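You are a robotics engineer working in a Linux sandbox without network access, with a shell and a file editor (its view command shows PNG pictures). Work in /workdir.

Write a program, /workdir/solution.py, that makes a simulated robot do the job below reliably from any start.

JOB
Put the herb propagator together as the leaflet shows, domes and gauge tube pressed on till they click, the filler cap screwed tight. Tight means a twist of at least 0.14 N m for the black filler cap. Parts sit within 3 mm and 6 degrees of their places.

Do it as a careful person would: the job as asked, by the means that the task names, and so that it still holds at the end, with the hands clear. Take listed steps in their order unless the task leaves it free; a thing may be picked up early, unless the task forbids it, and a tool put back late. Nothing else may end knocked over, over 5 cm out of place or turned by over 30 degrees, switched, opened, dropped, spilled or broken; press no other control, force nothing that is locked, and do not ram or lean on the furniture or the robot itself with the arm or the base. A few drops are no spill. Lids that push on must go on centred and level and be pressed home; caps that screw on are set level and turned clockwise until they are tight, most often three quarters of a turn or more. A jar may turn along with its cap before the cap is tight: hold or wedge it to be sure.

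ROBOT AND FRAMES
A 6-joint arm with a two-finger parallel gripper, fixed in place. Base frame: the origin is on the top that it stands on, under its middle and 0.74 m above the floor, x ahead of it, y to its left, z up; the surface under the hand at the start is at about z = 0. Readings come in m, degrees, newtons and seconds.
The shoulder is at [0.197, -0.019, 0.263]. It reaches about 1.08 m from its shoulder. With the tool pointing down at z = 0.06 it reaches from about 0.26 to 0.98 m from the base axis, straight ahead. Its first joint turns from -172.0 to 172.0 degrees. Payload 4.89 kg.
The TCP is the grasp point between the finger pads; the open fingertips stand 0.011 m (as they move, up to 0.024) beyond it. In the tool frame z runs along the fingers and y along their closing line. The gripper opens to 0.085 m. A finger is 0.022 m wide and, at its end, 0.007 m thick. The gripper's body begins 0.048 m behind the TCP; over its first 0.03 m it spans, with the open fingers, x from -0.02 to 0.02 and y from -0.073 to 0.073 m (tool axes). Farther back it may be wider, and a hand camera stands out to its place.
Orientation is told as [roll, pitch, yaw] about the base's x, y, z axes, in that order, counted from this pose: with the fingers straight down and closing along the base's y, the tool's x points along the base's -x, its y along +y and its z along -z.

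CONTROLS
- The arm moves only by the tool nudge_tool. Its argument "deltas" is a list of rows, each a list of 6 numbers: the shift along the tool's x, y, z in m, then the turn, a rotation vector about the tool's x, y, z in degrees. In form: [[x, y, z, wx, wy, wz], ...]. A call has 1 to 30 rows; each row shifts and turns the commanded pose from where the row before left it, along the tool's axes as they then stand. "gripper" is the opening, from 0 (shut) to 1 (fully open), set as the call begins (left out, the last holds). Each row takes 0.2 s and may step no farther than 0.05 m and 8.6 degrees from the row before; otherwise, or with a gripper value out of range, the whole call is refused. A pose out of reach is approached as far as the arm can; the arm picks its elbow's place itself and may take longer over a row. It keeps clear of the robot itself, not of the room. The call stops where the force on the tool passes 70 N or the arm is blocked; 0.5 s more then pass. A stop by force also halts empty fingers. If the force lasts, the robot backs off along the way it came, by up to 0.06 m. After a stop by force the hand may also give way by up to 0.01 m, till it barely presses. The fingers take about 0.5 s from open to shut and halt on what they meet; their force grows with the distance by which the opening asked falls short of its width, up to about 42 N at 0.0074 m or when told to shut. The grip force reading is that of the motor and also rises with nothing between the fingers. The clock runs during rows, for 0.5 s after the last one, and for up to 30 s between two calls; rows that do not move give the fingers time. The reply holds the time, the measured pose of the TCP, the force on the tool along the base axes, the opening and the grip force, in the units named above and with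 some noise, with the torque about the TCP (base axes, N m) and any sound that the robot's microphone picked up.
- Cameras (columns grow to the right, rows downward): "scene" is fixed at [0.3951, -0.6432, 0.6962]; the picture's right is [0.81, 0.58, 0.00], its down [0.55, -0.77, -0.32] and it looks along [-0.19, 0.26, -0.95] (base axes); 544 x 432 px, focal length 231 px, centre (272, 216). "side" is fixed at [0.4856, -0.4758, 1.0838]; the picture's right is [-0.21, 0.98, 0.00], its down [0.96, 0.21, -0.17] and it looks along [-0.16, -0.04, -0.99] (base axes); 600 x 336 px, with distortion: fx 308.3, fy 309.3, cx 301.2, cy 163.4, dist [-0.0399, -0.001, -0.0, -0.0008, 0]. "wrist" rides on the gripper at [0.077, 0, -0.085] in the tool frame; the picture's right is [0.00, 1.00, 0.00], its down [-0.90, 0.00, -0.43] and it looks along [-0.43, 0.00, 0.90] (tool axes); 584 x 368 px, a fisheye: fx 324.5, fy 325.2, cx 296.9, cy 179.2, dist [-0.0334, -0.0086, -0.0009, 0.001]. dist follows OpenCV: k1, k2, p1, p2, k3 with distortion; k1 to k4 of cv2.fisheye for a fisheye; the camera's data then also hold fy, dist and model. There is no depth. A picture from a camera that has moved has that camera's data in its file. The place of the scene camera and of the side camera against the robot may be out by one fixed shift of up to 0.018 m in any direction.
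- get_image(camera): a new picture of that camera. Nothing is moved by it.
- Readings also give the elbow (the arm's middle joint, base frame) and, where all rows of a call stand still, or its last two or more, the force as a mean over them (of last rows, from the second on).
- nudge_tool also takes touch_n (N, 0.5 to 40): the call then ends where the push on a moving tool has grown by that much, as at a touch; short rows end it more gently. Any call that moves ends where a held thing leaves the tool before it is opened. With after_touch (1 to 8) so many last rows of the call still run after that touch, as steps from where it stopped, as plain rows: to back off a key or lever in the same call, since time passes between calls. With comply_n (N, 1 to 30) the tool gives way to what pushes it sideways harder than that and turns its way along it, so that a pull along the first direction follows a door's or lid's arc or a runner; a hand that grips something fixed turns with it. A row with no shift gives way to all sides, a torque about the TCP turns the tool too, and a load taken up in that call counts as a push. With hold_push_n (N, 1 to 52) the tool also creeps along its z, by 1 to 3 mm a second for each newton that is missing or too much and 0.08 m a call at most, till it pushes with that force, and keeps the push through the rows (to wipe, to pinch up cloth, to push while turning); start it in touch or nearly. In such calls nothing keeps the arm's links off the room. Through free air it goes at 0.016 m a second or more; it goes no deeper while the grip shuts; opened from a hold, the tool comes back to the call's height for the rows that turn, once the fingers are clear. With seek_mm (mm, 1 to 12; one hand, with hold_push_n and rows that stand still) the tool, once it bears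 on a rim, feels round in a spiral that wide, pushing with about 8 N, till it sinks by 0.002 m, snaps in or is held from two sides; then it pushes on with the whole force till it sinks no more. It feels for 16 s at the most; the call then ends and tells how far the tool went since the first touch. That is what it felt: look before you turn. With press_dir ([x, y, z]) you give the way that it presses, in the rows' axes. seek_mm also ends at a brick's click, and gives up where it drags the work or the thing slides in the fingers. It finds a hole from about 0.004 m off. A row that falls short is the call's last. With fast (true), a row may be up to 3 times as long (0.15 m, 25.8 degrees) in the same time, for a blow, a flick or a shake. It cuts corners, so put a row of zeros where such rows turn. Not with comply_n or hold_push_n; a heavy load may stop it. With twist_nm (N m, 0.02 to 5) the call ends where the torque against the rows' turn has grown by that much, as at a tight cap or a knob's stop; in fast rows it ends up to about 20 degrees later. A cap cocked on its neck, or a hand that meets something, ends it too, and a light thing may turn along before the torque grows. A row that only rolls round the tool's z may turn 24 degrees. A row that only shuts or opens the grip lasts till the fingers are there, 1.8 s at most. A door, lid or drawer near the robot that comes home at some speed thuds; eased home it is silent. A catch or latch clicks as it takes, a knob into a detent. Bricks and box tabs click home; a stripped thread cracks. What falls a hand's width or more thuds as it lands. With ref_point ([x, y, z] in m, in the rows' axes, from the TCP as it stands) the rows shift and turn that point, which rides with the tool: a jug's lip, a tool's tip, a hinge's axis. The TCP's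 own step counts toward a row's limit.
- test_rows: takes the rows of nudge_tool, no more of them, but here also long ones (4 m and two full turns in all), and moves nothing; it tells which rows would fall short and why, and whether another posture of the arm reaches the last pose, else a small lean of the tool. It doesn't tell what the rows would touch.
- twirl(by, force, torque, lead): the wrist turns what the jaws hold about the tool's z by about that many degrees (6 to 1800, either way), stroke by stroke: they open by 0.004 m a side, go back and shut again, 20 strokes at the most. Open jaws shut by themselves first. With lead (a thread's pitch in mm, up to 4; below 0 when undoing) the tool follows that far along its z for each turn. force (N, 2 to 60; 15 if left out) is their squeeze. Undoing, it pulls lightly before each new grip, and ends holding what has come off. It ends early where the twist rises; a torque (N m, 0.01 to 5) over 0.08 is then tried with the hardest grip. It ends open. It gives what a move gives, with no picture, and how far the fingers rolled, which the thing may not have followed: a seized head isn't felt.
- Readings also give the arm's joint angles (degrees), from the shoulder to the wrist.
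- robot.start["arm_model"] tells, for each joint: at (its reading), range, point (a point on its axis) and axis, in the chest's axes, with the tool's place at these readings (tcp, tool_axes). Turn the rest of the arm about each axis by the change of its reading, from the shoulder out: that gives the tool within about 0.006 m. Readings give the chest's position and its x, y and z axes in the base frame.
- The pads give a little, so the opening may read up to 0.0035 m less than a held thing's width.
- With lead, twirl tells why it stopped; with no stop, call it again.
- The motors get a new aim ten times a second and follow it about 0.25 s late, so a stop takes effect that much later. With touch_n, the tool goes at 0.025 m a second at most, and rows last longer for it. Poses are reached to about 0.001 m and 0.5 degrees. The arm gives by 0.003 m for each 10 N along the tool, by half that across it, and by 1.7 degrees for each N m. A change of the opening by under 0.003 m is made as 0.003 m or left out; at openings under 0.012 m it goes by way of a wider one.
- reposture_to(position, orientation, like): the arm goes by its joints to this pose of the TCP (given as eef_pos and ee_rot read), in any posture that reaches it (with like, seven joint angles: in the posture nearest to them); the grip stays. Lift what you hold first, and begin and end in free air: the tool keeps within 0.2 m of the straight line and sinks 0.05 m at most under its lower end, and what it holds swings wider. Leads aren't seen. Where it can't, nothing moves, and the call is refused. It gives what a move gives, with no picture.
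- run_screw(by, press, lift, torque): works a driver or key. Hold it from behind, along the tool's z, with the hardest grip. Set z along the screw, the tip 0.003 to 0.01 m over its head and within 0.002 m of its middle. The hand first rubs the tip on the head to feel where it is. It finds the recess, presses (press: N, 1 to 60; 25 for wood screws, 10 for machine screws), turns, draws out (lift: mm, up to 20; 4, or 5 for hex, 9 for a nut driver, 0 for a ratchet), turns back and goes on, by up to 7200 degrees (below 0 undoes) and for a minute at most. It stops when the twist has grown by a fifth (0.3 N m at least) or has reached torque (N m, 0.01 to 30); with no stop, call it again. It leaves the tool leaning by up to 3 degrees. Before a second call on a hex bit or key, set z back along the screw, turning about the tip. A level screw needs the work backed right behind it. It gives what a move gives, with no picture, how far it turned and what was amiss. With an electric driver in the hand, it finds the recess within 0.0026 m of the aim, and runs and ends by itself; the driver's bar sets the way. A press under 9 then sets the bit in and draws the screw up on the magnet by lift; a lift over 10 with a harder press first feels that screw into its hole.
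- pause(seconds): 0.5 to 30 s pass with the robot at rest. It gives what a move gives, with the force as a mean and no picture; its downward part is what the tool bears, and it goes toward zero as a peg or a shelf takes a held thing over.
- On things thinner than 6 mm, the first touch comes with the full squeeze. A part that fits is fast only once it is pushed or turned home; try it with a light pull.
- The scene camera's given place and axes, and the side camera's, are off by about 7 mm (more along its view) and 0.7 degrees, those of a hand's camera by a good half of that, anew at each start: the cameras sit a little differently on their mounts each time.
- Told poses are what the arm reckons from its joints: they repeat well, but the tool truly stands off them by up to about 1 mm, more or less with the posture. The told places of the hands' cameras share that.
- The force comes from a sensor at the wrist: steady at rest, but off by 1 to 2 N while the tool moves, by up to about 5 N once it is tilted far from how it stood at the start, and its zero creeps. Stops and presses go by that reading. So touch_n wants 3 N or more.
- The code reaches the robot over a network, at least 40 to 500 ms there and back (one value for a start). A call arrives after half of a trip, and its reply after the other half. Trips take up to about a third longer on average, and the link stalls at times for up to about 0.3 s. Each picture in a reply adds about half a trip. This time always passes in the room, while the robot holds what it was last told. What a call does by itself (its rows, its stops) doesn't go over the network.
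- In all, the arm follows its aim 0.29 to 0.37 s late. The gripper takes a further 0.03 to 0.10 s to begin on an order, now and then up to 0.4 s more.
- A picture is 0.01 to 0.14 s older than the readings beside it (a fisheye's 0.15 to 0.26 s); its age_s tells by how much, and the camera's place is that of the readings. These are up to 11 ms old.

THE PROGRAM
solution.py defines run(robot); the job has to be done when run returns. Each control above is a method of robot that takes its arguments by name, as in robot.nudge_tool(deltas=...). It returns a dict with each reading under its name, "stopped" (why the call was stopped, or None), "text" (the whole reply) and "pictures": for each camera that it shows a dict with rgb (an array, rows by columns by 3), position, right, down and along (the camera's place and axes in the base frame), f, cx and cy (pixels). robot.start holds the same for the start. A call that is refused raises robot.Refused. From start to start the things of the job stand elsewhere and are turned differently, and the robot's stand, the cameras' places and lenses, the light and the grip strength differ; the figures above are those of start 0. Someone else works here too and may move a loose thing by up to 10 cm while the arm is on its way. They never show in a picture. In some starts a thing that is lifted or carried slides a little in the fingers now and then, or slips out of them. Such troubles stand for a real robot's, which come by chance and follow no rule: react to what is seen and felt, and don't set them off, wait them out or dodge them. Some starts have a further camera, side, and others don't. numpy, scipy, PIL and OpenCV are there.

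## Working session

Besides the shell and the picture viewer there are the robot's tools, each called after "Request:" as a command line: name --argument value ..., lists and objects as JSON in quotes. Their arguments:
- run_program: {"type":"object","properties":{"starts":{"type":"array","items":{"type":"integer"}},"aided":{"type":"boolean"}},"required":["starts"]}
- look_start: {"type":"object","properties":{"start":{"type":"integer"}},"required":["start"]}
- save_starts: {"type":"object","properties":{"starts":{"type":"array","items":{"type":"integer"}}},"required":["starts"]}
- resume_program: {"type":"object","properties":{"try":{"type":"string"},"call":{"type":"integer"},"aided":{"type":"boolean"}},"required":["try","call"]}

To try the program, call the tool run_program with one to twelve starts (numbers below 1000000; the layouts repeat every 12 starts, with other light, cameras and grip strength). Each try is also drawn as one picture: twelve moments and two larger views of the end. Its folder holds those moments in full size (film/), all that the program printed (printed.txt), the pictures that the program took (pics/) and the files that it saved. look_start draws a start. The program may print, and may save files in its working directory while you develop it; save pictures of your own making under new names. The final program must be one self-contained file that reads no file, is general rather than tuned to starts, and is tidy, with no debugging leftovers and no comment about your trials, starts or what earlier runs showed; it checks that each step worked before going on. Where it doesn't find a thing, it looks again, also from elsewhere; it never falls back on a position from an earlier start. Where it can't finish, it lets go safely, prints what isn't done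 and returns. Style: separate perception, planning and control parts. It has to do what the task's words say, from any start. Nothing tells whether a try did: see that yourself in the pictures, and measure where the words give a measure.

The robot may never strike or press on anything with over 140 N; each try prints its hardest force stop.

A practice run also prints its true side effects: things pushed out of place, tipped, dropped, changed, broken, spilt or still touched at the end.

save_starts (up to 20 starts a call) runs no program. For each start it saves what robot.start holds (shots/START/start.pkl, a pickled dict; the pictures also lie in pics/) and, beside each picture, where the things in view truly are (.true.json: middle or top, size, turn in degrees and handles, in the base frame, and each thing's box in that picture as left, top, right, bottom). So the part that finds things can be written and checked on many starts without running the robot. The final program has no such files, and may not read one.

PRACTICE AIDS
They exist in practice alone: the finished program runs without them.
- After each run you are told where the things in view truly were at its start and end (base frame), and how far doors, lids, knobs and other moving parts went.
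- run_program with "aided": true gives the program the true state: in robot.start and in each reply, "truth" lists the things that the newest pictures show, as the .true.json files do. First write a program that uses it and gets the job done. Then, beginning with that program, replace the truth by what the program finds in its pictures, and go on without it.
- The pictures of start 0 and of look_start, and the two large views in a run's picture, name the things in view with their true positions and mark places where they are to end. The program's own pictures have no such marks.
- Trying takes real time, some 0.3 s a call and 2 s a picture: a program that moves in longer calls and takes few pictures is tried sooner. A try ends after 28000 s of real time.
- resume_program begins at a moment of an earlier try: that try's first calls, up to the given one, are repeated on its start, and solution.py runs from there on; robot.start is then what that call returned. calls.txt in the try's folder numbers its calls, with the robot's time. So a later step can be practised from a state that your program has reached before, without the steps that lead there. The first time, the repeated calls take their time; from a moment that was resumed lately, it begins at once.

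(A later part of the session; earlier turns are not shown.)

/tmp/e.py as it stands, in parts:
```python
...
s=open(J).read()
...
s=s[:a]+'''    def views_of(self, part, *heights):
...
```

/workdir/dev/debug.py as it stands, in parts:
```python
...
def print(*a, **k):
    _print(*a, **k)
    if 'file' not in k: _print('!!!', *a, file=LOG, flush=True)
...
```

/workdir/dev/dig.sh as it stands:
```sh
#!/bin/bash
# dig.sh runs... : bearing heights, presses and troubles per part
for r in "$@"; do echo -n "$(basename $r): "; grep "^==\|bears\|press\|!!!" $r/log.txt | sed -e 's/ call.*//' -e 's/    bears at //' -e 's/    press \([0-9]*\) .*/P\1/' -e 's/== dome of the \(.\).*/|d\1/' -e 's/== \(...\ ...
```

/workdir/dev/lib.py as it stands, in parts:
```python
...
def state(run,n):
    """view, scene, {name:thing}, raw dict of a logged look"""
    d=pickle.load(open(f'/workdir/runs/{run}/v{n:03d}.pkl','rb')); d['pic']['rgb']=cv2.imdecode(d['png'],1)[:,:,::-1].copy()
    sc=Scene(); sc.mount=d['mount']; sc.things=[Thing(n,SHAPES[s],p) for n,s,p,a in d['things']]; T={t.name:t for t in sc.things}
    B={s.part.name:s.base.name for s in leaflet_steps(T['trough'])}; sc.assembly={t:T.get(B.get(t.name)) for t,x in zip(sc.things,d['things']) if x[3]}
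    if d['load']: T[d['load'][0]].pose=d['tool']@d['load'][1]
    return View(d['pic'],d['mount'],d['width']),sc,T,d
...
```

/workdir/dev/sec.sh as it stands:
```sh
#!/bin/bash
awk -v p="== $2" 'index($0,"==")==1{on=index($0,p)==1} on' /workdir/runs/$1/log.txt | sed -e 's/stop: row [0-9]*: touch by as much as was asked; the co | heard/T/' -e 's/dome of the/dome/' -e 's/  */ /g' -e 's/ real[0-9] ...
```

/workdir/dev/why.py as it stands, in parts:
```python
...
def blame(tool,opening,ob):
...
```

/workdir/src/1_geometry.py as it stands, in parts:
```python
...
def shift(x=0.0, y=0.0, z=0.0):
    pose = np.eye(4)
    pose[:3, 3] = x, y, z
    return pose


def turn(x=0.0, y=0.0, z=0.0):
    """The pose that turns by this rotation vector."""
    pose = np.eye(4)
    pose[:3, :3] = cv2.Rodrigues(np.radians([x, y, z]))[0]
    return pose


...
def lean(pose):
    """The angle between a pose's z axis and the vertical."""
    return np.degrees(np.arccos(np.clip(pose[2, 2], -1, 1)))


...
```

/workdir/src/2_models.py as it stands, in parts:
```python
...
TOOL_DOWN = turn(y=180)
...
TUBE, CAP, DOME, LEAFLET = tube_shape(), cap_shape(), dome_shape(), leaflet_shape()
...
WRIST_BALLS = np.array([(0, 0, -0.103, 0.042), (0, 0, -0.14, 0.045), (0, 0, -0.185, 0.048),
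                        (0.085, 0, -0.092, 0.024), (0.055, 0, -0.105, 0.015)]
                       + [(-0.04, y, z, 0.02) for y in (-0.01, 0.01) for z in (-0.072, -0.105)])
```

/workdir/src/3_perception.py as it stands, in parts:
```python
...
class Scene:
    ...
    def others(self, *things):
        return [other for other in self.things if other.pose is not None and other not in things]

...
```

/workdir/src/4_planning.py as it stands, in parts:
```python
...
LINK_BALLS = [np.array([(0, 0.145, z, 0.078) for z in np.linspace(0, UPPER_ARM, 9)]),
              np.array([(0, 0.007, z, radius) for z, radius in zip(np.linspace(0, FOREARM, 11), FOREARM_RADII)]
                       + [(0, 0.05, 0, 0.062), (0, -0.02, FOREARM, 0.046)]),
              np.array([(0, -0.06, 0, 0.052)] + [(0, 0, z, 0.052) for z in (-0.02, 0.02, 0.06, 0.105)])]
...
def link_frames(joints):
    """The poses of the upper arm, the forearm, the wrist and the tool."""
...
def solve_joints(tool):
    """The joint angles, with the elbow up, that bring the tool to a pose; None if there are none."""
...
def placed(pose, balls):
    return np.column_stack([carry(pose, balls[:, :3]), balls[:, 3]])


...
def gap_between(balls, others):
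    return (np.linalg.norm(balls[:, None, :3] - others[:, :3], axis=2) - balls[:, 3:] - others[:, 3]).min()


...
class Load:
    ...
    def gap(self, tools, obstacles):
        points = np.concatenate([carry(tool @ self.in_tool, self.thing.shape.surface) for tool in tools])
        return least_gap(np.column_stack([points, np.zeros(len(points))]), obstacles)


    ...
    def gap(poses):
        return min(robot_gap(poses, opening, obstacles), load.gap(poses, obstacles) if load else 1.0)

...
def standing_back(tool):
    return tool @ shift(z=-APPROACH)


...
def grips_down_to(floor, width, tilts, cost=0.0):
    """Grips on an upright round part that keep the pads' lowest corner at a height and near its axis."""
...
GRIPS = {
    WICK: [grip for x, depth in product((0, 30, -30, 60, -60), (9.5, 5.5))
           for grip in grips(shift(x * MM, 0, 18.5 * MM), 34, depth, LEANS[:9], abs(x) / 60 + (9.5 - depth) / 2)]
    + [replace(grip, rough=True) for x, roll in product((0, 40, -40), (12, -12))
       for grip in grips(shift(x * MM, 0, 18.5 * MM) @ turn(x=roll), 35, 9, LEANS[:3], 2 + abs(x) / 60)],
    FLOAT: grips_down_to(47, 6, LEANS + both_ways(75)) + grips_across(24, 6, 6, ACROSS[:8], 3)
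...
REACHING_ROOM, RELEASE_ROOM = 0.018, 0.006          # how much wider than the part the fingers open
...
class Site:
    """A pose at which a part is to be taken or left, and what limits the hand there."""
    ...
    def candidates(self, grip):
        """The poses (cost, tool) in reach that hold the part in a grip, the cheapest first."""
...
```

Request:
run_program --starts '[49,52,60,61,62,63,64,65,66,68,69,71]' --aided true

```text
start 49: the program ran to its end; ended at 1611 s after 1008 calls; force stops 0; side effects: gr thyme on the floor; picture: runs/032_start49/film.png
truly, at the start (base frame, m): green herb trough middle [0.569, -0.219, 0.035], turned 179.0 degrees; felt wick bar middle [0.874, -0.411, 0.009], turned -84.0 degrees; red float middle [0.247, -0.036, 0.034], turned 143.0 degrees; cream pot deck middle [0.594, -0.361, 0.01], turned -9.0 degrees; orange basil pot middle [0.736, 0.019, 0.033], turned 166.0 degrees; yellow thyme pot middle [0.583, -0.036, 0.033], turned 55.0 degrees; blue mint pot middle [0.808, -0.243, 0.033], turned -23.0 degrees; clear dome middle [0.303, -0.215, 0.031], turned 91.0 degrees; clear dome middle [0.204, -0.202, 0.031], turned -34.0 degrees; clear dome middle [0.176, -0.371, 0.031], turned 80.0 degrees; clear gauge tube middle [0.342, -0.333, 0.013], turned -75.0 degrees; black filler cap middle [0.328, -0.137, 0.008], turned -74.0 degrees; herb propagator leaflet middle [0.52, -0.563, 0.133], turned -180.0 degrees
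truly, at the end (base frame, m): green herb trough middle [0.569, -0.218, 0.035], turned 179.0 degrees; felt wick bar middle [0.57, -0.219, 0.015], turned -1.0 degrees; red float middle [0.436, -0.217, 0.04], turned -157.0 degrees; cream pot deck middle [0.541, -0.218, 0.056], turned 179.0 degrees; orange basil pot middle [0.642, -0.22, 0.058], turned 150.0 degrees; yellow thyme pot middle [0.515, 0.463, -0.714], turned 111.0 degrees; blue mint pot middle [0.808, -0.243, 0.033], turned -23.0 degrees; clear dome middle [0.303, -0.215, 0.031], turned 91.0 degrees; clear dome middle [0.204, -0.202, 0.031], turned -34.0 degrees; clear dome middle [0.176, -0.371, 0.031], turned 80.0 degrees; clear gauge tube middle [0.435, -0.217, 0.076], turned 91.0 degrees; black filler cap middle [0.709, -0.22, 0.065], turned 138.0 degrees; herb propagator leaflet middle [0.52, -0.563, 0.133], turned -180.0 degrees
wick bar: the arm stopped on its way (stopped in row 6: the held thing left the tool; the commanded pose is now the measured one)
yellow pot: the arm stopped on its way (stopped in row 5: the held thing left the tool; the commanded pose is now the measured one)
yellow pot: it is not to be seen
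yellow pot: it is not to be seen
yellow pot: it is not to be seen
yellow pot: it is not to be seen
yellow pot: it is not to be seen
yellow pot: it is not to be seen
yellow pot: it is not to be seen
yellow pot: it is not to be seen
yellow pot: it is not to be seen
Stopped: the yellow pot could not be fitted. Not done: yellow pot, blue pot, dome of the orange pot, dome of the yellow pot, dome of the blue pot.

start 52: the program ran to its end; ended at 663 s after 375 calls; force stops 0; side effects: none; picture: runs/032_start52/film.png
truly, at the start (base frame, m): green herb trough middle [0.551, -0.138, 0.035], turned -179.0 degrees; felt wick bar middle [0.86, -0.349, 0.009], turned 143.0 degrees; red float middle [0.282, -0.131, 0.034], turned -116.0 degrees; cream pot deck middle [0.52, -0.258, 0.01], turned 179.0 degrees; orange basil pot middle [0.787, -0.178, 0.033], turned 57.0 degrees; yellow thyme pot middle [0.934, -0.074, 0.033], turned -123.0 degrees; blue mint pot middle [0.642, 0.07, 0.033], turned -4.0 degrees; clear dome middle [0.355, 0.049, 0.031], turned -123.0 degrees; clear dome middle [0.075, -0.251, 0.031], turned 74.0 degrees; clear dome middle [0.571, -0.027, 0.031], turned -86.0 degrees; clear gauge tube middle [0.162, -0.142, 0.013], turned 97.0 degrees; black filler cap middle [0.229, -0.025, 0.008], turned 28.0 degrees; herb propagator leaflet middle [0.514, -0.438, 0.133], turned 175.0 degrees
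truly, at the end (base frame, m): green herb trough middle [0.551, -0.137, 0.035], turned -179.0 degrees; felt wick bar middle [0.551, -0.137, 0.015], turned -179.0 degrees; red float middle [0.416, -0.14, 0.04], turned -70.0 degrees; cream pot deck middle [0.523, -0.137, 0.056], turned -179.0 degrees; orange basil pot middle [0.624, -0.136, 0.058], turned 59.0 degrees; yellow thyme pot middle [0.552, -0.137, 0.058], turned -122.0 degrees; blue mint pot middle [0.48, -0.137, 0.058], turned -34.0 degrees; clear dome middle [0.624, -0.136, 0.103], turned -137.0 degrees; clear dome middle [0.48, -0.137, 0.103], turned 105.0 degrees; clear dome middle [0.552, -0.137, 0.103], turned -100.0 degrees; clear gauge tube middle [0.416, -0.139, 0.076], turned 148.0 degrees; black filler cap middle [0.691, -0.135, 0.065], turned -136.0 degrees; herb propagator leaflet middle [0.514, -0.438, 0.133], turned 175.0 degrees
The propagator is put together.

start 60: the program ran to its end; ended at 715 s after 380 calls; force stops 0; side effects: none; picture: runs/032_start60/film.png
truly, at the start (base frame, m): green herb trough middle [0.265, -0.516, 0.035], turned 87.0 degrees; felt wick bar middle [0.228, -0.814, 0.009], turned 167.0 degrees; red float middle [0.124, -0.383, 0.034], turned 24.0 degrees; cream pot deck middle [0.117, -0.559, 0.01], turned 90.0 degrees; orange basil pot middle [0.008, -0.771, 0.033], turned 15.0 degrees; yellow thyme pot middle [0.285, -0.979, 0.033], turned 28.0 degrees; blue mint pot middle [0.462, -0.504, 0.033], turned -136.0 degrees; clear dome middle [0.195, -0.145, 0.031], turned 65.0 degrees; clear dome middle [0.455, -0.356, 0.031], turned -132.0 degrees; clear dome middle [0.262, -0.253, 0.031], turned -21.0 degrees; clear gauge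 tube middle [0.156, -0.321, 0.013], turned 154.0 degrees; black filler cap middle [0.32, -0.159, 0.008], turned 34.0 degrees; herb propagator leaflet middle [-0.065, -0.505, 0.133], turned 92.0 degrees
truly, at the end (base frame, m): green herb trough middle [0.264, -0.516, 0.035], turned 87.0 degrees; felt wick bar middle [0.264, -0.517, 0.015], turned 87.0 degrees; red float middle [0.271, -0.38, 0.04], turned 37.0 degrees; cream pot deck middle [0.266, -0.488, 0.056], turned 87.0 degrees; orange basil pot middle [0.261, -0.589, 0.058], turned -48.0 degrees; yellow thyme pot middle [0.263, -0.517, 0.058], turned 9.0 degrees; blue mint pot middle [0.269, -0.445, 0.058], turned -155.0 degrees; clear dome middle [0.269, -0.445, 0.103], turned 32.0 degrees; clear dome middle [0.261, -0.589, 0.103], turned -150.0 degrees; clear dome middle [0.263, -0.517, 0.103], turned -25.0 degrees; clear gauge tube middle [0.272, -0.382, 0.076], turned 60.0 degrees; black filler cap middle [0.257, -0.656, 0.065], turned -162.0 degrees; herb propagator leaflet middle [-0.065, -0.505, 0.133], turned 92.0 degrees
The propagator is put together.

start 61: the program ran to its end; ended at 1058 s after 635 calls; force stops 0; side effects: none; picture: runs/032_start61/film.png
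truly, at the start (base frame, m): green herb trough middle [0.569, -0.219, 0.035], turned 179.0 degrees; felt wick bar middle [0.874, -0.411, 0.009], turned -84.0 degrees; red float middle [0.247, -0.036, 0.034], turned 143.0 degrees; cream pot deck middle [0.594, -0.361, 0.01], turned -9.0 degrees; orange basil pot middle [0.736, 0.019, 0.033], turned 166.0 degrees; yellow thyme pot middle [0.583, -0.036, 0.033], turned 55.0 degrees; blue mint pot middle [0.808, -0.243, 0.033], turned -23.0 degrees; clear dome middle [0.303, -0.215, 0.031], turned 91.0 degrees; clear dome middle [0.204, -0.202, 0.031], turned -34.0 degrees; clear dome middle [0.176, -0.371, 0.031], turned 80.0 degrees; clear gauge tube middle [0.342, -0.333, 0.013], turned -75.0 degrees; black filler cap middle [0.328, -0.137, 0.008], turned -74.0 degrees
truly, at the end (base frame, m): green herb trough middle [0.569, -0.218, 0.035], turned 179.0 degrees; felt wick bar middle [0.569, -0.218, 0.015], turned -1.0 degrees; red float middle [0.435, -0.216, 0.04], turned -157.0 degrees; cream pot deck middle [0.541, -0.217, 0.056], turned 179.0 degrees; orange basil pot middle [0.642, -0.219, 0.058], turned 157.0 degrees; yellow thyme pot middle [0.569, -0.217, 0.058], turned -52.0 degrees; blue mint pot middle [0.497, -0.216, 0.058], turned -39.0 degrees; clear dome middle [0.642, -0.219, 0.103], turned 120.0 degrees; clear dome middle [0.569, -0.217, 0.103], turned -20.0 degrees; clear dome middle [0.497, -0.216, 0.103], turned 124.0 degrees; clear gauge tube middle [0.435, -0.216, 0.076], turned 118.0 degrees; black filler cap middle [0.709, -0.22, 0.065], turned 142.0 degrees; herb propagator leaflet middle [0.52, -0.563, 0.133], turned -180.0 degrees
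yellow pot: the arm stopped on its way (stopped in row 6: the held thing left the tool; the commanded pose is now the measured one)
yellow pot: it is not to be seen
The propagator is put together.

start 62: the program ran to its end; ended at 672 s after 389 calls; force stops 0; side effects: none; picture: runs/032_start62/film.png
truly, at the start (base frame, m): green herb trough middle [0.145, 0.555, 0.035], turned 88.0 degrees; felt wick bar middle [-0.041, 0.275, 0.009], turned 102.0 degrees; red float middle [0.093, 0.773, 0.034], turned 158.0 degrees; cream pot deck middle [0.006, 0.531, 0.01], turned 80.0 degrees; orange basil pot middle [0.183, 0.298, 0.033], turned 104.0 degrees; yellow thyme pot middle [0.247, 0.161, 0.033], turned -100.0 degrees; blue mint pot middle [0.314, 0.408, 0.033], turned 93.0 degrees; clear dome middle [0.012, 0.804, 0.031], turned 168.0 degrees; clear dome middle [0.248, 0.696, 0.031], turned 177.0 degrees; clear dome middle [0.3, 0.601, 0.031], turned 100.0 degrees; clear gauge tube middle [0.092, 0.945, 0.013], turned -1.0 degrees; black filler cap middle [0.277, 0.777, 0.008], turned -114.0 degrees; herb propagator leaflet middle [-0.211, 0.619, 0.133], turned 91.0 degrees
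truly, at the end (base frame, m): green herb trough middle [0.144, 0.554, 0.035], turned 88.0 degrees; felt wick bar middle [0.145, 0.554, 0.015], turned 88.0 degrees; red float middle [0.148, 0.689, 0.04], turned 170.0 degrees; cream pot deck middle [0.145, 0.583, 0.056], turned 89.0 degrees; orange basil pot middle [0.143, 0.482, 0.058], turned 117.0 degrees; yellow thyme pot middle [0.145, 0.554, 0.058], turned -72.0 degrees; blue mint pot middle [0.147, 0.627, 0.058], turned 121.0 degrees; clear dome middle [0.145, 0.554, 0.103], turned 152.0 degrees; clear dome middle [0.147, 0.627, 0.103], turned -169.0 degrees; clear dome middle [0.143, 0.482, 0.103], turned 99.0 degrees; clear gauge tube middle [0.148, 0.689, 0.076], turned -121.0 degrees; black filler cap middle [0.14, 0.414, 0.065], turned 66.0 degrees; herb propagator leaflet middle [-0.211, 0.619, 0.133], turned 91.0 degrees
The propagator is put together.

start 63: the program ran to its end; ended at 713 s after 408 calls; force stops 0; side effects: none; picture: runs/032_start63/film.png
truly, at the start (base frame, m): green herb trough middle [0.395, -0.462, 0.035], turned 172.0 degrees; felt wick bar middle [0.276, -0.853, 0.009], turned -163.0 degrees; red float middle [0.342, -0.167, 0.034], turned -95.0 degrees; cream pot deck middle [0.133, -0.387, 0.01], turned -83.0 degrees; orange basil pot middle [0.154, -0.707, 0.033], turned -4.0 degrees; yellow thyme pot middle [0.376, -0.715, 0.033], turned -101.0 degrees; blue mint pot middle [0.311, -0.604, 0.033], turned 123.0 degrees; clear dome middle [0.3, -0.073, 0.031], turned 144.0 degrees; clear dome middle [0.482, -0.321, 0.031], turned -126.0 degrees; clear dome middle [0.382, -0.306, 0.031], turned 120.0 degrees; clear gauge tube middle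 [0.283, -0.183, 0.013], turned -6.0 degrees; black filler cap middle [0.244, -0.323, 0.008], turned 35.0 degrees
truly, at the end (base frame, m): green herb trough middle [0.395, -0.462, 0.035], turned 172.0 degrees; felt wick bar middle [0.395, -0.461, 0.015], turned -8.0 degrees; red float middle [0.26, -0.443, 0.04], turned -132.0 degrees; cream pot deck middle [0.368, -0.457, 0.056], turned 172.0 degrees; orange basil pot middle [0.469, -0.471, 0.058], turned 17.0 degrees; yellow thyme pot middle [0.397, -0.461, 0.058], turned -92.0 degrees; blue mint pot middle [0.326, -0.451, 0.058], turned 131.0 degrees; clear dome middle [0.326, -0.451, 0.103], turned 107.0 degrees; clear dome middle [0.397, -0.461, 0.103], turned -148.0 degrees; clear dome middle [0.469, -0.471, 0.103], turned 112.0 degrees; clear gauge tube middle [0.263, -0.443, 0.076], turned 71.0 degrees; black filler cap middle [0.534, -0.48, 0.065], turned -119.0 degrees; herb propagator leaflet middle [-0.064, -0.47, 0.133], turned 90.0 degrees
pot deck: it is no longer where it was
The propagator is put together.

start 64: the program ran to its end; ended at 868 s after 416 calls; force stops 0; side effects: none; picture: runs/032_start64/film.png
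truly, at the start (base frame, m): green herb trough middle [0.551, -0.137, 0.035], turned -179.0 degrees; felt wick bar middle [0.86, -0.349, 0.009], turned 143.0 degrees; red float middle [0.282, -0.131, 0.034], turned -116.0 degrees; cream pot deck middle [0.521, -0.258, 0.01], turned 179.0 degrees; orange basil pot middle [0.787, -0.177, 0.033], turned 57.0 degrees; yellow thyme pot middle [0.934, -0.074, 0.033], turned -123.0 degrees; blue mint pot middle [0.642, 0.07, 0.033], turned -4.0 degrees; clear dome middle [0.355, 0.049, 0.031], turned -123.0 degrees; clear dome middle [0.075, -0.251, 0.031], turned 74.0 degrees; clear dome middle [0.571, -0.026, 0.031], turned -86.0 degrees; clear gauge tube middle [0.162, -0.142, 0.013], turned 97.0 degrees; black filler cap middle [0.229, -0.025, 0.008], turned 28.0 degrees; herb propagator leaflet middle [0.515, -0.437, 0.133], turned 175.0 degrees
truly, at the end (base frame, m): green herb trough middle [0.551, -0.137, 0.035], turned -179.0 degrees; felt wick bar middle [0.551, -0.137, 0.015], turned -179.0 degrees; red float middle [0.417, -0.139, 0.04], turned -71.0 degrees; cream pot deck middle [0.524, -0.137, 0.056], turned -179.0 degrees; orange basil pot middle [0.625, -0.135, 0.058], turned 52.0 degrees; yellow thyme pot middle [0.554, -0.137, 0.058], turned -137.0 degrees; blue mint pot middle [0.481, -0.137, 0.058], turned -33.0 degrees; clear dome middle [0.554, -0.137, 0.103], turned -137.0 degrees; clear dome middle [0.481, -0.137, 0.103], turned 104.0 degrees; clear dome middle [0.625, -0.135, 0.103], turned -100.0 degrees; clear gauge tube middle [0.417, -0.139, 0.076], turned 132.0 degrees; black filler cap middle [0.691, -0.135, 0.065], turned -132.0 degrees; herb propagator leaflet middle [0.515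, -0.437, 0.133], turned 175.0 degrees
wick bar: it is no longer where it was
The propagator is put together.

start 65: the program ran to its end; ended at 655 s after 384 calls; force stops 0; side effects: none; picture: runs/032_start65/film.png
truly, at the start (base frame, m): green herb trough middle [0.4, -0.625, 0.035], turned 148.0 degrees; felt wick bar middle [0.058, -0.869, 0.009], turned 38.0 degrees; red float middle [0.348, -0.427, 0.034], turned -82.0 degrees; cream pot deck middle [0.127, -0.522, 0.01], turned -103.0 degrees; orange basil pot middle [0.347, -0.818, 0.033], turned -28.0 degrees; yellow thyme pot middle [0.459, -0.928, 0.033], turned 46.0 degrees; blue mint pot middle [0.247, -0.879, 0.033], turned -38.0 degrees; clear dome middle [0.146, -0.289, 0.031], turned -43.0 degrees; clear dome middle [0.446, -0.415, 0.031], turned -172.0 degrees; clear dome middle [0.429, -0.326, 0.031], turned 107.0 degrees; clear gauge tube middle [0.49, -0.135, 0.013], turned 23.0 degrees; black filler cap middle [0.237, -0.404, 0.008], turned -18.0 degrees; herb propagator leaflet middle [-0.063, -0.483, 0.133], turned 89.0 degrees
truly, at the end (base frame, m): green herb trough middle [0.4, -0.625, 0.035], turned 148.0 degrees; felt wick bar middle [0.399, -0.624, 0.015], turned 148.0 degrees; red float middle [0.286, -0.553, 0.04], turned -37.0 degrees; cream pot deck middle [0.376, -0.611, 0.056], turned 148.0 degrees; orange basil pot middle [0.462, -0.665, 0.058], turned -15.0 degrees; yellow thyme pot middle [0.4, -0.627, 0.058], turned 0.0 degrees; blue mint pot middle [0.34, -0.589, 0.058], turned -25.0 degrees; clear dome middle [0.34, -0.589, 0.103], turned -15.0 degrees; clear dome middle [0.4, -0.627, 0.103], turned 171.0 degrees; clear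 dome middle [0.462, -0.665, 0.103], turned 105.0 degrees; clear gauge tube middle [0.286, -0.554, 0.076], turned -75.0 degrees; black filler cap middle [0.519, -0.699, 0.065], turned -167.0 degrees; herb propagator leaflet middle [-0.063, -0.483, 0.133], turned 89.0 degrees
The propagator is put together.

start 66: the program ran to its end; ended at 878 s after 405 calls; force stops 0; side effects: none; picture: runs/032_start66/film.png
truly, at the start (base frame, m): green herb trough middle [0.548, -0.108, 0.035], turned -152.0 degrees; felt wick bar middle [0.778, -0.499, 0.009], turned 82.0 degrees; red float middle [0.3, -0.383, 0.034], turned -127.0 degrees; cream pot deck middle [0.572, -0.34, 0.01], turned -170.0 degrees; orange basil pot middle [0.921, -0.357, 0.033], turned 12.0 degrees; yellow thyme pot middle [0.778, -0.105, 0.033], turned 14.0 degrees; blue mint pot middle [0.897, -0.206, 0.033], turned 112.0 degrees; clear dome middle [0.284, -0.104, 0.031], turned 15.0 degrees; clear dome middle [0.24, -0.297, 0.031], turned -153.0 degrees; clear dome middle [0.142, -0.276, 0.031], turned -44.0 degrees; clear gauge tube middle [0.38, -0.301, 0.013], turned 74.0 degrees; black filler cap middle [0.201, -0.122, 0.008], turned -73.0 degrees; herb propagator leaflet middle [0.52, -0.563, 0.133], turned -180.0 degrees
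truly, at the end (base frame, m): green herb trough middle [0.548, -0.108, 0.035], turned -152.0 degrees; felt wick bar middle [0.547, -0.109, 0.015], turned -152.0 degrees; red float middle [0.428, -0.17, 0.04], turned -114.0 degrees; cream pot deck middle [0.523, -0.121, 0.056], turned -153.0 degrees; orange basil pot middle [0.614, -0.076, 0.058], turned 25.0 degrees; yellow thyme pot middle [0.549, -0.108, 0.058], turned -3.0 degrees; blue mint pot middle [0.485, -0.142, 0.058], turned 110.0 degrees; clear dome middle [0.614, -0.076, 0.103], turned 28.0 degrees; clear dome middle [0.549, -0.108, 0.103], turned -110.0 degrees; clear dome middle [0.485, -0.142, 0.103], turned 29.0 degrees; clear gauge tube middle [0.429, -0.17, 0.076], turned 102.0 degrees; black filler cap middle [0.672, -0.043, 0.065], turned 98.0 degrees; herb propagator leaflet middle [0.52, -0.563, 0.133], turned -180.0 degrees
The propagator is put together.

start 68: the program ran to its end; ended at 989 s after 464 calls; force stops 0; side effects: none; picture: runs/032_start68/film.png
truly, at the start (base frame, m): green herb trough middle [0.215, -0.536, 0.035], turned 136.0 degrees; felt wick bar middle [0.36, -0.844, 0.009], turned 98.0 degrees; red float middle [0.198, -0.279, 0.034], turned 39.0 degrees; cream pot deck middle [0.102, -0.605, 0.01], turned 129.0 degrees; orange basil pot middle [0.415, -0.456, 0.033], turned -106.0 degrees; yellow thyme pot middle [0.415, -0.723, 0.033], turned -28.0 degrees; blue mint pot middle [0.499, -0.606, 0.033], turned 159.0 degrees; clear dome middle [-0.142, -0.274, 0.031], turned -43.0 degrees; clear dome middle [0.038, -0.346, 0.031], turned -152.0 degrees; clear dome middle [0.296, -0.39, 0.031], turned -135.0 degrees; clear gauge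 tube middle [-0.053, -0.461, 0.013], turned -92.0 degrees; black filler cap middle [-0.047, -0.316, 0.008], turned 166.0 degrees; herb propagator leaflet middle [-0.082, -0.678, 0.133], turned 132.0 degrees
truly, at the end (base frame, m): green herb trough middle [0.215, -0.536, 0.035], turned 136.0 degrees; felt wick bar middle [0.214, -0.536, 0.015], turned 136.0 degrees; red float middle [0.118, -0.442, 0.04], turned -5.0 degrees; cream pot deck middle [0.194, -0.516, 0.056], turned 136.0 degrees; orange basil pot middle [0.267, -0.585, 0.058], turned -135.0 degrees; yellow thyme pot middle [0.215, -0.536, 0.058], turned -42.0 degrees; blue mint pot middle [0.163, -0.486, 0.058], turned 130.0 degrees; clear dome middle [-0.142, -0.274, 0.031], turned -43.0 degrees; clear dome middle [0.267, -0.585, 0.103], turned -151.0 degrees; clear dome middle [0.215, -0.536, 0.103], turned -149.0 degrees; clear gauge tube middle [0.117, -0.442, 0.076], turned -101.0 degrees; black filler cap middle [0.316, -0.633, 0.065], turned 95.0 degrees; herb propagator leaflet middle [-0.082, -0.678, 0.133], turned 132.0 degrees
dome of the blue pot: it cannot be gripped where it lies
dome of the blue pot: it cannot be gripped where it lies
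dome of the blue pot: it cannot be gripped where it lies
dome of the blue pot: it cannot be gripped where it lies
dome of the blue pot: it cannot be gripped where it lies
dome of the blue pot: it cannot be gripped where it lies
dome of the blue pot: it cannot be gripped where it lies
dome of the blue pot: it cannot be gripped where it lies
dome of the blue pot: it cannot be gripped where it lies
dome of the blue pot: it cannot be gripped where it lies
Stopped: the dome of the blue pot could not be fitted. Not done: dome of the blue pot.

start 69: the program ran to its end; ended at 625 s after 358 calls; force stops 0; side effects: none; picture: runs/032_start69/film.png
truly, at the start (base frame, m): green herb trough middle [0.285, -0.52, 0.035], turned 90.0 degrees; felt wick bar middle [0.048, -0.813, 0.009], turned -167.0 degrees; red float middle [0.173, -0.3, 0.034], turned -130.0 degrees; cream pot deck middle [0.163, -0.594, 0.01], turned 91.0 degrees; orange basil pot middle [0.425, -0.513, 0.033], turned 91.0 degrees; yellow thyme pot middle [0.44, -0.632, 0.033], turned -140.0 degrees; blue mint pot middle [0.288, -0.762, 0.033], turned -110.0 degrees; clear dome middle [0.424, -0.278, 0.031], turned 111.0 degrees; clear dome middle [0.143, -0.386, 0.031], turned -14.0 degrees; clear dome middle [0.403, -0.382, 0.031], turned -104.0 degrees; clear gauge tube middle [0.257, -0.06, 0.013], turned 94.0 degrees; black filler cap middle [0.303, -0.227, 0.008], turned 175.0 degrees; herb propagator leaflet middle [-0.064, -0.52, 0.133], turned 90.0 degrees
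truly, at the end (base frame, m): green herb trough middle [0.284, -0.52, 0.035], turned 90.0 degrees; felt wick bar middle [0.284, -0.52, 0.015], turned -90.0 degrees; red float middle [0.286, -0.384, 0.04], turned -130.0 degrees; cream pot deck middle [0.284, -0.491, 0.056], turned 90.0 degrees; orange basil pot middle [0.283, -0.592, 0.058], turned 75.0 degrees; yellow thyme pot middle [0.284, -0.52, 0.058], turned -141.0 degrees; blue mint pot middle [0.286, -0.448, 0.058], turned -96.0 degrees; clear dome middle [0.284, -0.52, 0.103], turned 95.0 degrees; clear dome middle [0.283, -0.592, 0.103], turned 16.0 degrees; clear dome middle [0.286, -0.448, 0.103], turned -119.0 degrees; clear gauge tube middle [0.285, -0.384, 0.076], turned 88.0 degrees; black filler cap middle [0.283, -0.66, 0.065], turned -20.0 degrees; herb propagator leaflet middle [-0.064, -0.52, 0.133], turned 90.0 degrees
The propagator is put together.

start 71: the program ran to its end; ended at 718 s after 382 calls; force stops 0; side effects: none; picture: runs/032_start71/film.png
truly, at the start (base frame, m): green herb trough middle [0.324, -0.514, 0.035], turned 91.0 degrees; felt wick bar middle [0.046, -0.821, 0.009], turned 180.0 degrees; red float middle [0.413, -0.26, 0.034], turned 14.0 degrees; cream pot deck middle [0.194, -0.532, 0.01], turned 97.0 degrees; orange basil pot middle [0.507, -0.641, 0.033], turned 24.0 degrees; yellow thyme pot middle [0.416, -0.827, 0.033], turned -127.0 degrees; blue mint pot middle [0.243, -0.76, 0.033], turned -128.0 degrees; clear dome middle [0.343, -0.223, 0.031], turned -3.0 degrees; clear dome middle [0.238, -0.294, 0.031], turned -88.0 degrees; clear dome middle [0.337, -0.133, 0.031], turned 143.0 degrees; clear gauge tube middle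 [0.178, -0.161, 0.013], turned 62.0 degrees; black filler cap middle [0.164, -0.282, 0.008], turned 48.0 degrees
truly, at the end (base frame, m): green herb trough middle [0.324, -0.514, 0.035], turned 91.0 degrees; felt wick bar middle [0.323, -0.515, 0.015], turned -89.0 degrees; red float middle [0.321, -0.378, 0.04], turned -15.0 degrees; cream pot deck middle [0.323, -0.485, 0.056], turned 91.0 degrees; orange basil pot middle [0.324, -0.586, 0.058], turned 10.0 degrees; yellow thyme pot middle [0.324, -0.514, 0.058], turned -126.0 degrees; blue mint pot middle [0.322, -0.443, 0.058], turned -112.0 degrees; clear dome middle [0.324, -0.514, 0.103], turned -17.0 degrees; clear dome middle [0.324, -0.586, 0.103], turned -87.0 degrees; clear dome middle [0.322, -0.443, 0.103], turned 114.0 degrees; clear gauge tube middle [0.322, -0.379, 0.076], turned 137.0 degrees; black filler cap middle [0.326, -0.654, 0.065], turned -100.0 degrees; herb propagator leaflet middle [-0.061, -0.471, 0.133], turned 92.0 degrees
The propagator is put together.
```

```bash
cd /workdir; dev/dig.sh runs/032* | cut -c1-420; dev/sec.sh 032_start49 "yellow" | head -24; dev/sec.sh 032_start61 "yellow" | head -60 | grep -v "^ look"; dev/sec.sh 032_start68 "dome of the blue" | head -8
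```

```text
032_start49: |wic [the arm stopped on its way (st] 0.2 |flo 0.0 |pot 0.2 |gau -0.2 1.9 |fil 1.0 |ora 0.2 |yel [the arm stopped on its way (st] [it is not to be seen] [it is not to be seen] [it is not to be seen] [it is not to be seen] [it is not to be seen] [it is not to be seen] [it is not to be seen] [it is not to be seen] [it is not to be seen] [the yellow pot could not be fi] 

032_start52: |wic -0.2 |flo -0.2 |pot -0.2 |gau -0.3 1.5 |fil 8.3 1.1 |ora 0.6 |yel 0.4 |blu 0.7 |do 1.7 |dy 1.1 |db 1.5 OK 

032_start60: |wic 0.3 |flo -0.9 |pot -0.7 |gau -0.2 1.6 |fil 0.6 |ora 0.7 |yel 0.4 |blu 0.1 |do 1.4 |dy 3.6 3.7 5.0 1.5 |db 2.0 OK 

032_start61: |wic 3.8 0.1 |flo -0.3 |pot -0.1 |gau -2.1 1.6 |fil 0.9 |ora -0.0 |yel [the arm stopped on its way (st] [it is not to be seen] 0.8 |blu 0.6 |do 1.9 |dy 4.5 4.4 4.6 4.4 4.4 5.1 1.9 |db 4.2 2.0 OK 

032_start62: |wic 0.2 |flo 0.2 |pot -0.1 |gau -0.1 1.6 |fil 0.6 |ora -0.3 |yel 0.2 |blu 0.2 |do 4.6 4.6 5.1 1.9 |dy 1.4 |db 1.9 OK 

032_start63: |wic 3.8 -0.2 |flo 3.0 3.0 5.9 3.0 |pot [it is no longer where it was] -0.3 |gau 0.6 1.2 |fil 0.9 |ora 0.5 |yel 0.2 |blu 0.5 |do 1.5 |dy 1.2 |db 0.3 OK 

032_start64: |wic [it is no longer where it was] -0.1 0.4 |flo 1.9 |pot 0.1 |gau 2.5 9.5 10.0 1.5 |fil 1.1 |ora 0.2 |yel 0.1 |blu 0.0 |do 1.8 |dy 1.1 |db 1.5 OK 

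032_start65: |wic 0.3 |flo 0.7 |pot -0.1 |gau -2.5 1.6 |fil 0.6 |ora 0.0 |yel 0.8 |blu 0.1 |do 1.5 |dy 2.1 |db 0.9 OK 

032_start66: |wic 2.1 -0.2 |flo 0.0 |pot 7.9 8.3 9.1 6.7 8.8 8.6 9.2 0.0 |gau 2.5 |fil 0.1 |ora 0.3 |yel 0.7 |blu 0.5 |do 1.9 |dy 1.7 |db 1.4 OK 

032_start68: |wic 0.9 |flo 1.3 |pot 9.3 9.9 8.7 0.1 |gau -0.3 11.6 2.9 |fil 8.8 8.6 8.5 8.8 8.5 8.7 8.5 8.6     stop: row 12: it sank and bears again, or is held f | heard None (313.7 -625.0 90.3 | h105.6 lean45.3) [-0.2, -0.8, -0.1] w36.0 P10 |ora 1.3 |yel 0.6 |blu 0.7 |do 1.1 |dy 1.6 |db [it cannot be gripped where it ] [it cannot be gripped where it ] [it cannot be gripped where it ] [it cannot be gripped where it

032_start69: |wic 0.9 |flo -0.1 |pot 8.3 0.3 |gau 1.1 |fil 0.4 |ora 0.0 |yel 0.1 |blu -0.0 |do 1.7 |dy 0.8 |db 1.2 OK 

032_start71: |wic 0.3 |flo -0.2 |pot -0.5 |gau -0.6 1.4 |fil -0.3 |ora 0.1 |yel 0.5 |blu 0.3 |do 1.7 |dy 1.3 |db 1.5 OK 

== yellow pot call 244
 look 65 (567.2 -27.0 148.0 | h149.8 lean0.1) call 246 t502
 search yellow pot 0.79 (583.6 -35.8 0.0 | h0.0 lean0.0) err[0.6 0.2 0.0] tilt0 0.7s
 grasp yellow pot 0 (583.6 -35.8 62.5 | h165.0 lean0.0) gap21.1
 look 66 (583.1 -35.9 97.6 | h164.9 lean0.1) call 250 t508
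 fit yellow pot 1 0.88 >0.88 0.1 -0.1 0.0 err[0.7 0.1 0.0] tilt0
 look 67 (583.2 -35.6 62.7 | h164.9 lean0.1) call 252 t512
 fit yellow pot 1 0.89 >0.89 -0.1 0.0 0.0 err[0.6 0.1 0.0] tilt0
 look 68 (583.2 -35.6 62.9 | h165.4 lean0.1) call 255 t515
 fit yellow pot 1 0.76/0.76 >0.76 0.1 0.3 0.0 err[0.8 0.7 0.0] tilt0
 width 56.0
 stop: row 5: the held thing left the tool; the comm | heard None (584.0 -55.0 148.7 | h163.4 lean0.0) [-0.3, -0.2, -0.1] w0.0
!!! yellow pot: the arm stopped on its way (stopped in row 5: the held thing left the tool; the commanded pose is now the measured one)
 stop: None | heard thud (583.9 -55.1 228.9 | h163.4 lean0.1) [-0.1, 0.1, -0.1] w0.0
 look 69 (568.5 -45.4 147.8 | h149.9 lean0.2) call 261 t524
 search yellow pot 0.00 None 0.6s
 look 70 (527.6 -54.7 227.9 | h180.0 lean0.1) call 264 t527
 search yellow pot 0.00 None 0.8s
 look 71 (510.3 -12.5 288.1 | h150.0 lean0.2) call 267 t530
 search yellow pot 0.00 None 0.9s
 look 72 (575.5 -70.3 147.6 | h-120.0 lean0.2) call 270 t534
 search yellow pot 0.00 None 0.2s
 look 73 (570.0 -218.4 370.1 | h-82.4 lean0.3) call 273 t538
 look 74 (570.0 -218.3 369.8 | h-172.1 lean0.1) call 276 t542
== yellow pot call 240
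 search yellow pot 0.78 (583.8 -35.7 0.0 | h0.0 lean0.0) err[0.8 0.3 0.0] tilt0 0.3s
 grasp yellow pot 0 (583.8 -35.7 62.5 | h165.0 lean0.0) gap21.3
 fit yellow pot 1 0.88 >0.88 -0.1 0.1 0.0 err[0.7 0.4 0.0] tilt0
 fit yellow pot 1 0.88 >0.88 -0.0 0.0 0.0 err[0.7 0.5 0.0] tilt0
 fit yellow pot 1 0.87 >0.87 0.2 0.8 -0.0 err[0.7 0.6 0.0] tilt0
 width 55.9
 stop: row 6: the held thing left the tool; the comm | heard None (585.7 -87.0 150.1 | h160.4 lean0.3) [0.5, 0.5, 0.5] w0.0
!!! yellow pot: the arm stopped on its way (stopped in row 6: the held thing left the tool; the commanded pose is now the measured one)
 search yellow pot 0.54 (590.9 -37.6 17.1 | h85.8 lean75.4) err[0.2 0.2 -0.6] tilt76 0.6s
 search yellow pot 0.39 (570.0 -27.7 59.1 | h-144.9 lean34.0) err[-7.9 -11.1 5.7] tilt76 3.2s
 search yellow pot 0.41 (575.9 -21.1 59.1 | h-137.1 lean34.0) err[-3.6 -2.6 5.7] tilt76 1.6s
 search yellow pot 0.48 (593.4 -19.4 59.1 | h-92.5 lean34.0) err[1.2 5.0 5.7] tilt76 0.7s
 search yellow pot 0.52 (590.2 -37.7 17.1 | h85.6 lean75.4) err[-0.3 0.1 -0.6] tilt76 7.6s
 search yellow pot 0.49 (590.2 -37.8 17.1 | h85.5 lean75.4) err[-0.3 0.1 -0.6] tilt76 4.0s
 search yellow pot 0.55 (590.3 -36.9 17.1 | h85.5 lean75.4) err[-0.2 1.0 -0.6] tilt76 3.6s
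 search yellow pot 0.37 (602.1 55.6 17.1 | h-99.1 lean75.4) err[4.1 30.1 -0.6] tilt76 3.9s
 search yellow pot 0.54 (590.8 -37.7 17.1 | h85.6 lean75.4) err[0.2 0.2 -0.6] tilt76 5.5s
 search yellow pot 0.60 (590.9 -21.4 59.1 | h-93.7 lean34.0) err[-0.9 3.0 5.7] tilt76 4.4s
 search yellow pot 0.49 (590.9 -37.4 17.1 | h85.8 lean75.4) err[0.2 0.5 -0.6] tilt76 0.6s
 search yellow pot 0.51 (590.8 -37.6 17.1 | h85.7 lean75.4) err[0.2 0.2 -0.6] tilt76 2.2s
 search yellow pot 0.41 (575.2 -23.2 59.1 | h-154.4 lean34.0) err[-1.2 -9.2 5.7] tilt76 3.0s
 search yellow pot 0.39 (571.9 -11.4 59.1 | h-160.5 lean34.0) err[-3.7 0.8 5.7] tilt76 1.2s
!!! yellow pot: it is not to be seen
== dome blue pot call 423
 look 95 (-44.5 -306.0 146.6 | h72.9 lean46.8) call 426 t899
 search dome blue pot 0.85 (-142.6 -273.5 0.0 | h0.0 lean0.0) err[-0.6 0.5 0.0] tilt0 0.2s
!!! dome blue pot: it cannot be gripped where it lies
 look 96 (-45.4 -306.7 147.2 | h72.9 lean46.8) call 430 t908
 search dome blue pot 0.86 (-142.7 -273.5 0.0 | h0.0 lean0.0) err[-0.7 0.5 0.0] tilt0 0.2s
!!! dome blue pot: it cannot be gripped where it lies
 look 97 (-45.4 -307.0 147.3 | h72.9 lean46.8) call 434 t918
```

```bash
cd /workdir && cat dev/why.py; dev/sec.sh 032_start61 "yellow" | grep -A1 "^ look" | grep -B1 "0.54\|0.49" | head -8;  cat > /tmp/a.py <<'EOF'
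exec(open('dev/lib.py').read())
v,sc,T,d=state('032_start68',95)
p=T['dome of the blue pot']; ob=sc.others(p); s=Site(p,p.pose,ob)
rows=[]
for i,g in enumerate(GRIPS[DOME]):
    for c,tool in s.candidates(g):
        j=solve_joints(tool); own=[]
        for t in (tool,tool@shift(z=-.025),standing_back(tool)):
            jj=solve_joints(t)
            if jj is None: own.append(-1); continue
            upper,fore,wrist=(placed(f,b) for f,b in zip(link_frames(jj),LINK_BALLS)); body=placed(t,WRIST_BALLS)
            own.append(min(gap_between(body,upper),gap_between(body[3:],fore)))
        gb=gap_between; gap_between=lambda a,b:1; gap=s.gap(tool,g.width); gap_between=gb
        if gap>-.002: rows.append((i,round(lean(tool@TOOL_DOWN)),round(gap*1e3,1),round(min(own)*1e3,1),j.round()))
for r in rows: print(*r)
EOF
python3 /tmp/a.py
```

```text
exec(open('dev/lib.py').read())
def blame(tool,opening,ob):
    out=[]
    for nm,t in (('at',tool),('-25',tool@shift(z=-.025)),('-80',standing_back(tool))):
        j=solve_joints(t)
        if j is None: out.append((-1,nm,'ik','')); continue
        u,f,w=(placed(fr,b) for fr,b in zip(link_frames(j),LINK_BALLS)); body=placed(t,WRIST_BALLS)
        out.append(((np.linalg.norm(body[:, None, :3] - u[:, :3], axis=2) - body[:, 3:] - u[:, 3]).min(),nm,'body','upper'))
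        for ln,b in (('upper',u[3:]),('fore',f),('wrist',w),('body',body),('hand',placed(t,hand_balls(round(opening,3))))):
            out+=[(least_gap(b,[o]),nm,ln,o.name) for o in ob]+[((b[:,2]-b[:,3]).min(),nm,ln,'table')]
    return sorted(out)
if __name__=='__main__':
  for a in sys.argv[1:]:
    l,name=a.split(':'); sc,steps=layout(int(l))
    for st in steps:
        p=st.part
        if name in p.name: break
        p.pose=st.goal
    ob=sc.others(p); res=[]
    for i,g in enumerate(GRIPS[p.shape]):
        for lk in p.shape.likenesses:
            tool=p.pose@lk@g.pose
            if lean(tool@TOOL_DOWN)>80 or solve_joints(tool) is None: continue
            b=blame(tool,min(.085,g.width+REACHING_ROOM),ob); res.append((b[0][0],i,fmt(tool),[(round(1000*x[0]),*x[1:]) for x in b[:3]]))
    print(a,fmt(p.pose),len(res))
    for r in sorted(res,key=lambda r:-r[0])[:5]: print('   ',*r[1:])
 look 65 (569.8 -76.7 147.8 | h150.1 lean0.1) call 257 t482
 search yellow pot 0.54 (590.9 -37.6 17.1 | h85.8 lean75.4) err[0.2 0.2 -0.6] tilt76 0.6s
--
 look 76 (738.5 -175.8 369.3 | h-70.8 lean0.2) call 290 t523
 search yellow pot 0.49 (590.2 -37.8 17.1 | h85.5 lean75.4) err[-0.3 0.1 -0.6] tilt76 4.0s
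--
 look 88 (472.6 80.1 369.8 | h37.7 lean0.1) call 326 t574
 search yellow pot 0.54 (590.8 -37.7 17.1 | h85.6 lean75.4) err[0.2 0.2 -0.6] tilt76 5.5s
11 75 0.5 10.2 [-120.   44.  108.   82.  133.  -14.]
11 75 7.0 -15.1 [-115.   41.  116.   92.  142.  -20.]
11 75 13.0 -38.1 [-111.   39.  125.  107.  152.  -30.]
16 60 -1.4 -20.6 [-114.   39.  133.  140.  144.  -53.]
17 70 -1.6 7.2 [-120.   45.  111.   94.  132.  -19.]
17 70 -1.6 -17.4 [-116.   44.  118.  105.  141.  -27.]
17 70 -1.6 -34.4 [-112.   43.  127.  123.  150.  -39.]
17 70 -1.6 -34.7 [-109.   47.  137.  158.  157.  -61.]
24 60 3.8 -20.6 [-114.   40.  132.  140.  144.  -52.]
24 60 -0.6 -18.2 [-112.   45.  140.  171.  149.  -74.]
```

```bash
cd /workdir && cat > /tmp/a.py <<'EOF'
import sys; sys.argv=sys.argv[:1]
exec(open('dev/why.py').read())
v,sc,T,d=state('032_start68',95)
p=T['dome of the blue pot']; ob=sc.others(p); s=Site(p,p.pose,ob)
G=[('knob%d'%t,g) for t in (60,68,75,82,88,-60,-68,-75,-82) for g in grips_down_to(52.5,14,[t])]+[('body%d'%t,g) for t in (60,70,78,-60,-70,-78) for g in grips_down_to(14,53,[t])]+[('hi%d'%t,g) for t in (60,70,78,85,-60,-70,-78,-85) for g in grips_down_to(24,53,[t])]
for n,g in G:
    res=[]
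    for a in range(0,360,3):
        tool=p.pose@turn(z=a)@g.pose; j=solve_joints(tool)
        if j is None: continue
        own=[]
        for t in (tool,tool@shift(z=-.025),standing_back(tool)):
            jj=solve_joints(t)
            if jj is None: own.append(-1); continue
            upper,fore,wrist=(placed(f,b) for f,b in zip(link_frames(jj),LINK_BALLS)); body=placed(t,WRIST_BALLS)
            own.append(min(gap_between(body,upper),gap_between(body[3:],fore)))
        b=blame(tool,min(.085,g.width+REACHING_ROOM),ob)
        res.append((min(b[0][0],min(own)-.004),a,round(min(own)*1e3),j.round(),[(round(1000*x[0]),*x[1:]) for x in b[:2]]))
    if res: r=max(res,key=lambda r:r[0]); print(n,'%.1f'%(1e3*r[0]),*r[1:])
EOF
python3 /tmp/a.py; dev/sec.sh 030_start56 "dome of the blue" | grep "grasp\|bears"; dev/sec.sh 027_start44 "dome of the blue" | grep "grasp\|bears"
```

```text
knob60 -15.7 336 -12 [-111.   39.  145.  179.  150.  -84.] [(-12, 'at', 'fore', 'pole'), (4, '-25', 'fore', 'pole')]
knob68 -16.0 297 -12 [-117.   37.  118.  100.  138.  -27.] [(-15, 'at', 'fore', 'pole'), (-7, '-25', 'fore', 'pole')]
knob75 1.3 288 5 [-119.   43.  109.   84.  134.  -15.] [(4, 'at', 'fore', 'pole'), (12, '-25', 'fore', 'pole')]
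knob82 -0.1 291 4 [-117.   47.  106.   76.  137.   -9.] [(5, '-80', 'wrist', 'leaflet'), (8, '-80', 'fore', 'leaflet')]
knob88 -6.5 297 -3 [-115.   51.  106.   70.  142.   -3.] [(4, '-80', 'fore', 'leaflet'), (7, 'at', 'body', 'table')]
knob-60 -5.0 150 4 [-112.   35.  142.  163.  149.  106.] [(-5, 'at', 'fore', 'pole'), (0, '-25', 'fore', 'pole')]
knob-68 -3.7 135 0 [-112.   35.  129.  120.  148.  139.] [(-4, 'at', 'fore', 'pole'), (4, 'at', 'body', 'table')]
knob-75 -12.8 102 30 [-121.   44.  107.   81.  131.  167.] [(-13, 'at', 'body', 'table'), (-13, '-80', 'wrist', 'leaflet')]
knob-82 -28.6 123 5 [-113.   45.  113.   82.  145.  168.] [(-29, 'at', 'body', 'table'), (-25, '-25', 'body', 'table')]
body60 -15.4 336 -11 [-112.   48.  143.  188.  150.  -86.] [(-15, 'at', 'fore', 'pole'), (-4, 'at', 'fore', 'stand')]
body70 -1.6 285 7 [-120.   45.  111.   94.  132.  -19.] [(-2, 'at', 'body', 'table'), (-1, '-80', 'wrist', 'leaflet')]
body78 -15.1 288 7 [-119.   50.  107.   84.  135.  -12.] [(-15, 'at', 'body', 'table'), (-14, '-80', 'wrist', 'leaflet')]
body-60 -17.8 117 20 [-118.   38.  123.  117.  136.  144.] [(-18, 'at', 'body', 'table'), (-17, 'at', 'fore', 'pole')]
body-70 -41.0 111 20 [-118.   45.  114.   98.  136.  158.] [(-41, 'at', 'body', 'table'), (-32, '-25', 'body', 'table')]
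body-78 -59.0 105 25 [-120.   50.  106.   83.  133.  168.] [(-59, 'at', 'body', 'table'), (-54, '-25', 'body', 'table')]
hi60 -15.4 336 -11 [-112.   46.  144.  186.  150.  -86.] [(-15, 'at', 'fore', 'pole'), (4, '-25', 'fore', 'pole')]
hi70 3.2 285 7 [-120.   44.  111.   93.  132.  -19.] [(3, 'at', 'fore', 'pole'), (4, '-80', 'wrist', 'leaflet')]
hi78 -5.1 291 1 [-118.   48.  109.   85.  137.  -13.] [(-5, 'at', 'body', 'table'), (0, '-25', 'body', 'table')]
hi85 -16.8 294 2 [-116.   53.  106.   76.  140.   -6.] [(-17, 'at', 'body', 'table'), (-15, '-25', 'body', 'table')]
hi-60 -7.8 138 5 [-114.   37.  135.  143.  145.  123.] [(-8, 'at', 'body', 'table'), (-4, 'at', 'fore', 'pole')]
hi-70 -31.0 111 20 [-118.   43.  114.   96.  136.  158.] [(-31, 'at', 'body', 'table'), (-22, '-25', 'body', 'table')]
hi-78 -49.0 105 25 [-120.   49.  106.   82.  133.  168.] [(-49, 'at', 'body', 'table'), (-44, '-25', 'body', 'table')]
hi-85 -63.9 144 -15 [-108.   49.  123.   98.  161.  165.] [(-64, 'at', 'body', 'table'), (-62, '-25', 'body', 'table')]
 grasp dome blue pot 11 (-137.9 -289.8 69.5 | h105.0 lean75.0) gap4.3
 bears at -0.1
 grasp dome blue pot 0 (260.1 -361.8 77.0 | h105.0 lean0.0) gap33.7
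 bears at 1.7
 grasp dome blue pot 11 (-138.6 -289.3 69.5 | h105.0 lean75.0) gap2.3
 bears at 0.0
 grasp dome blue pot 0 (260.8 -360.4 77.0 | h105.0 lean0.0) gap33.1
 bears at 1.7
```

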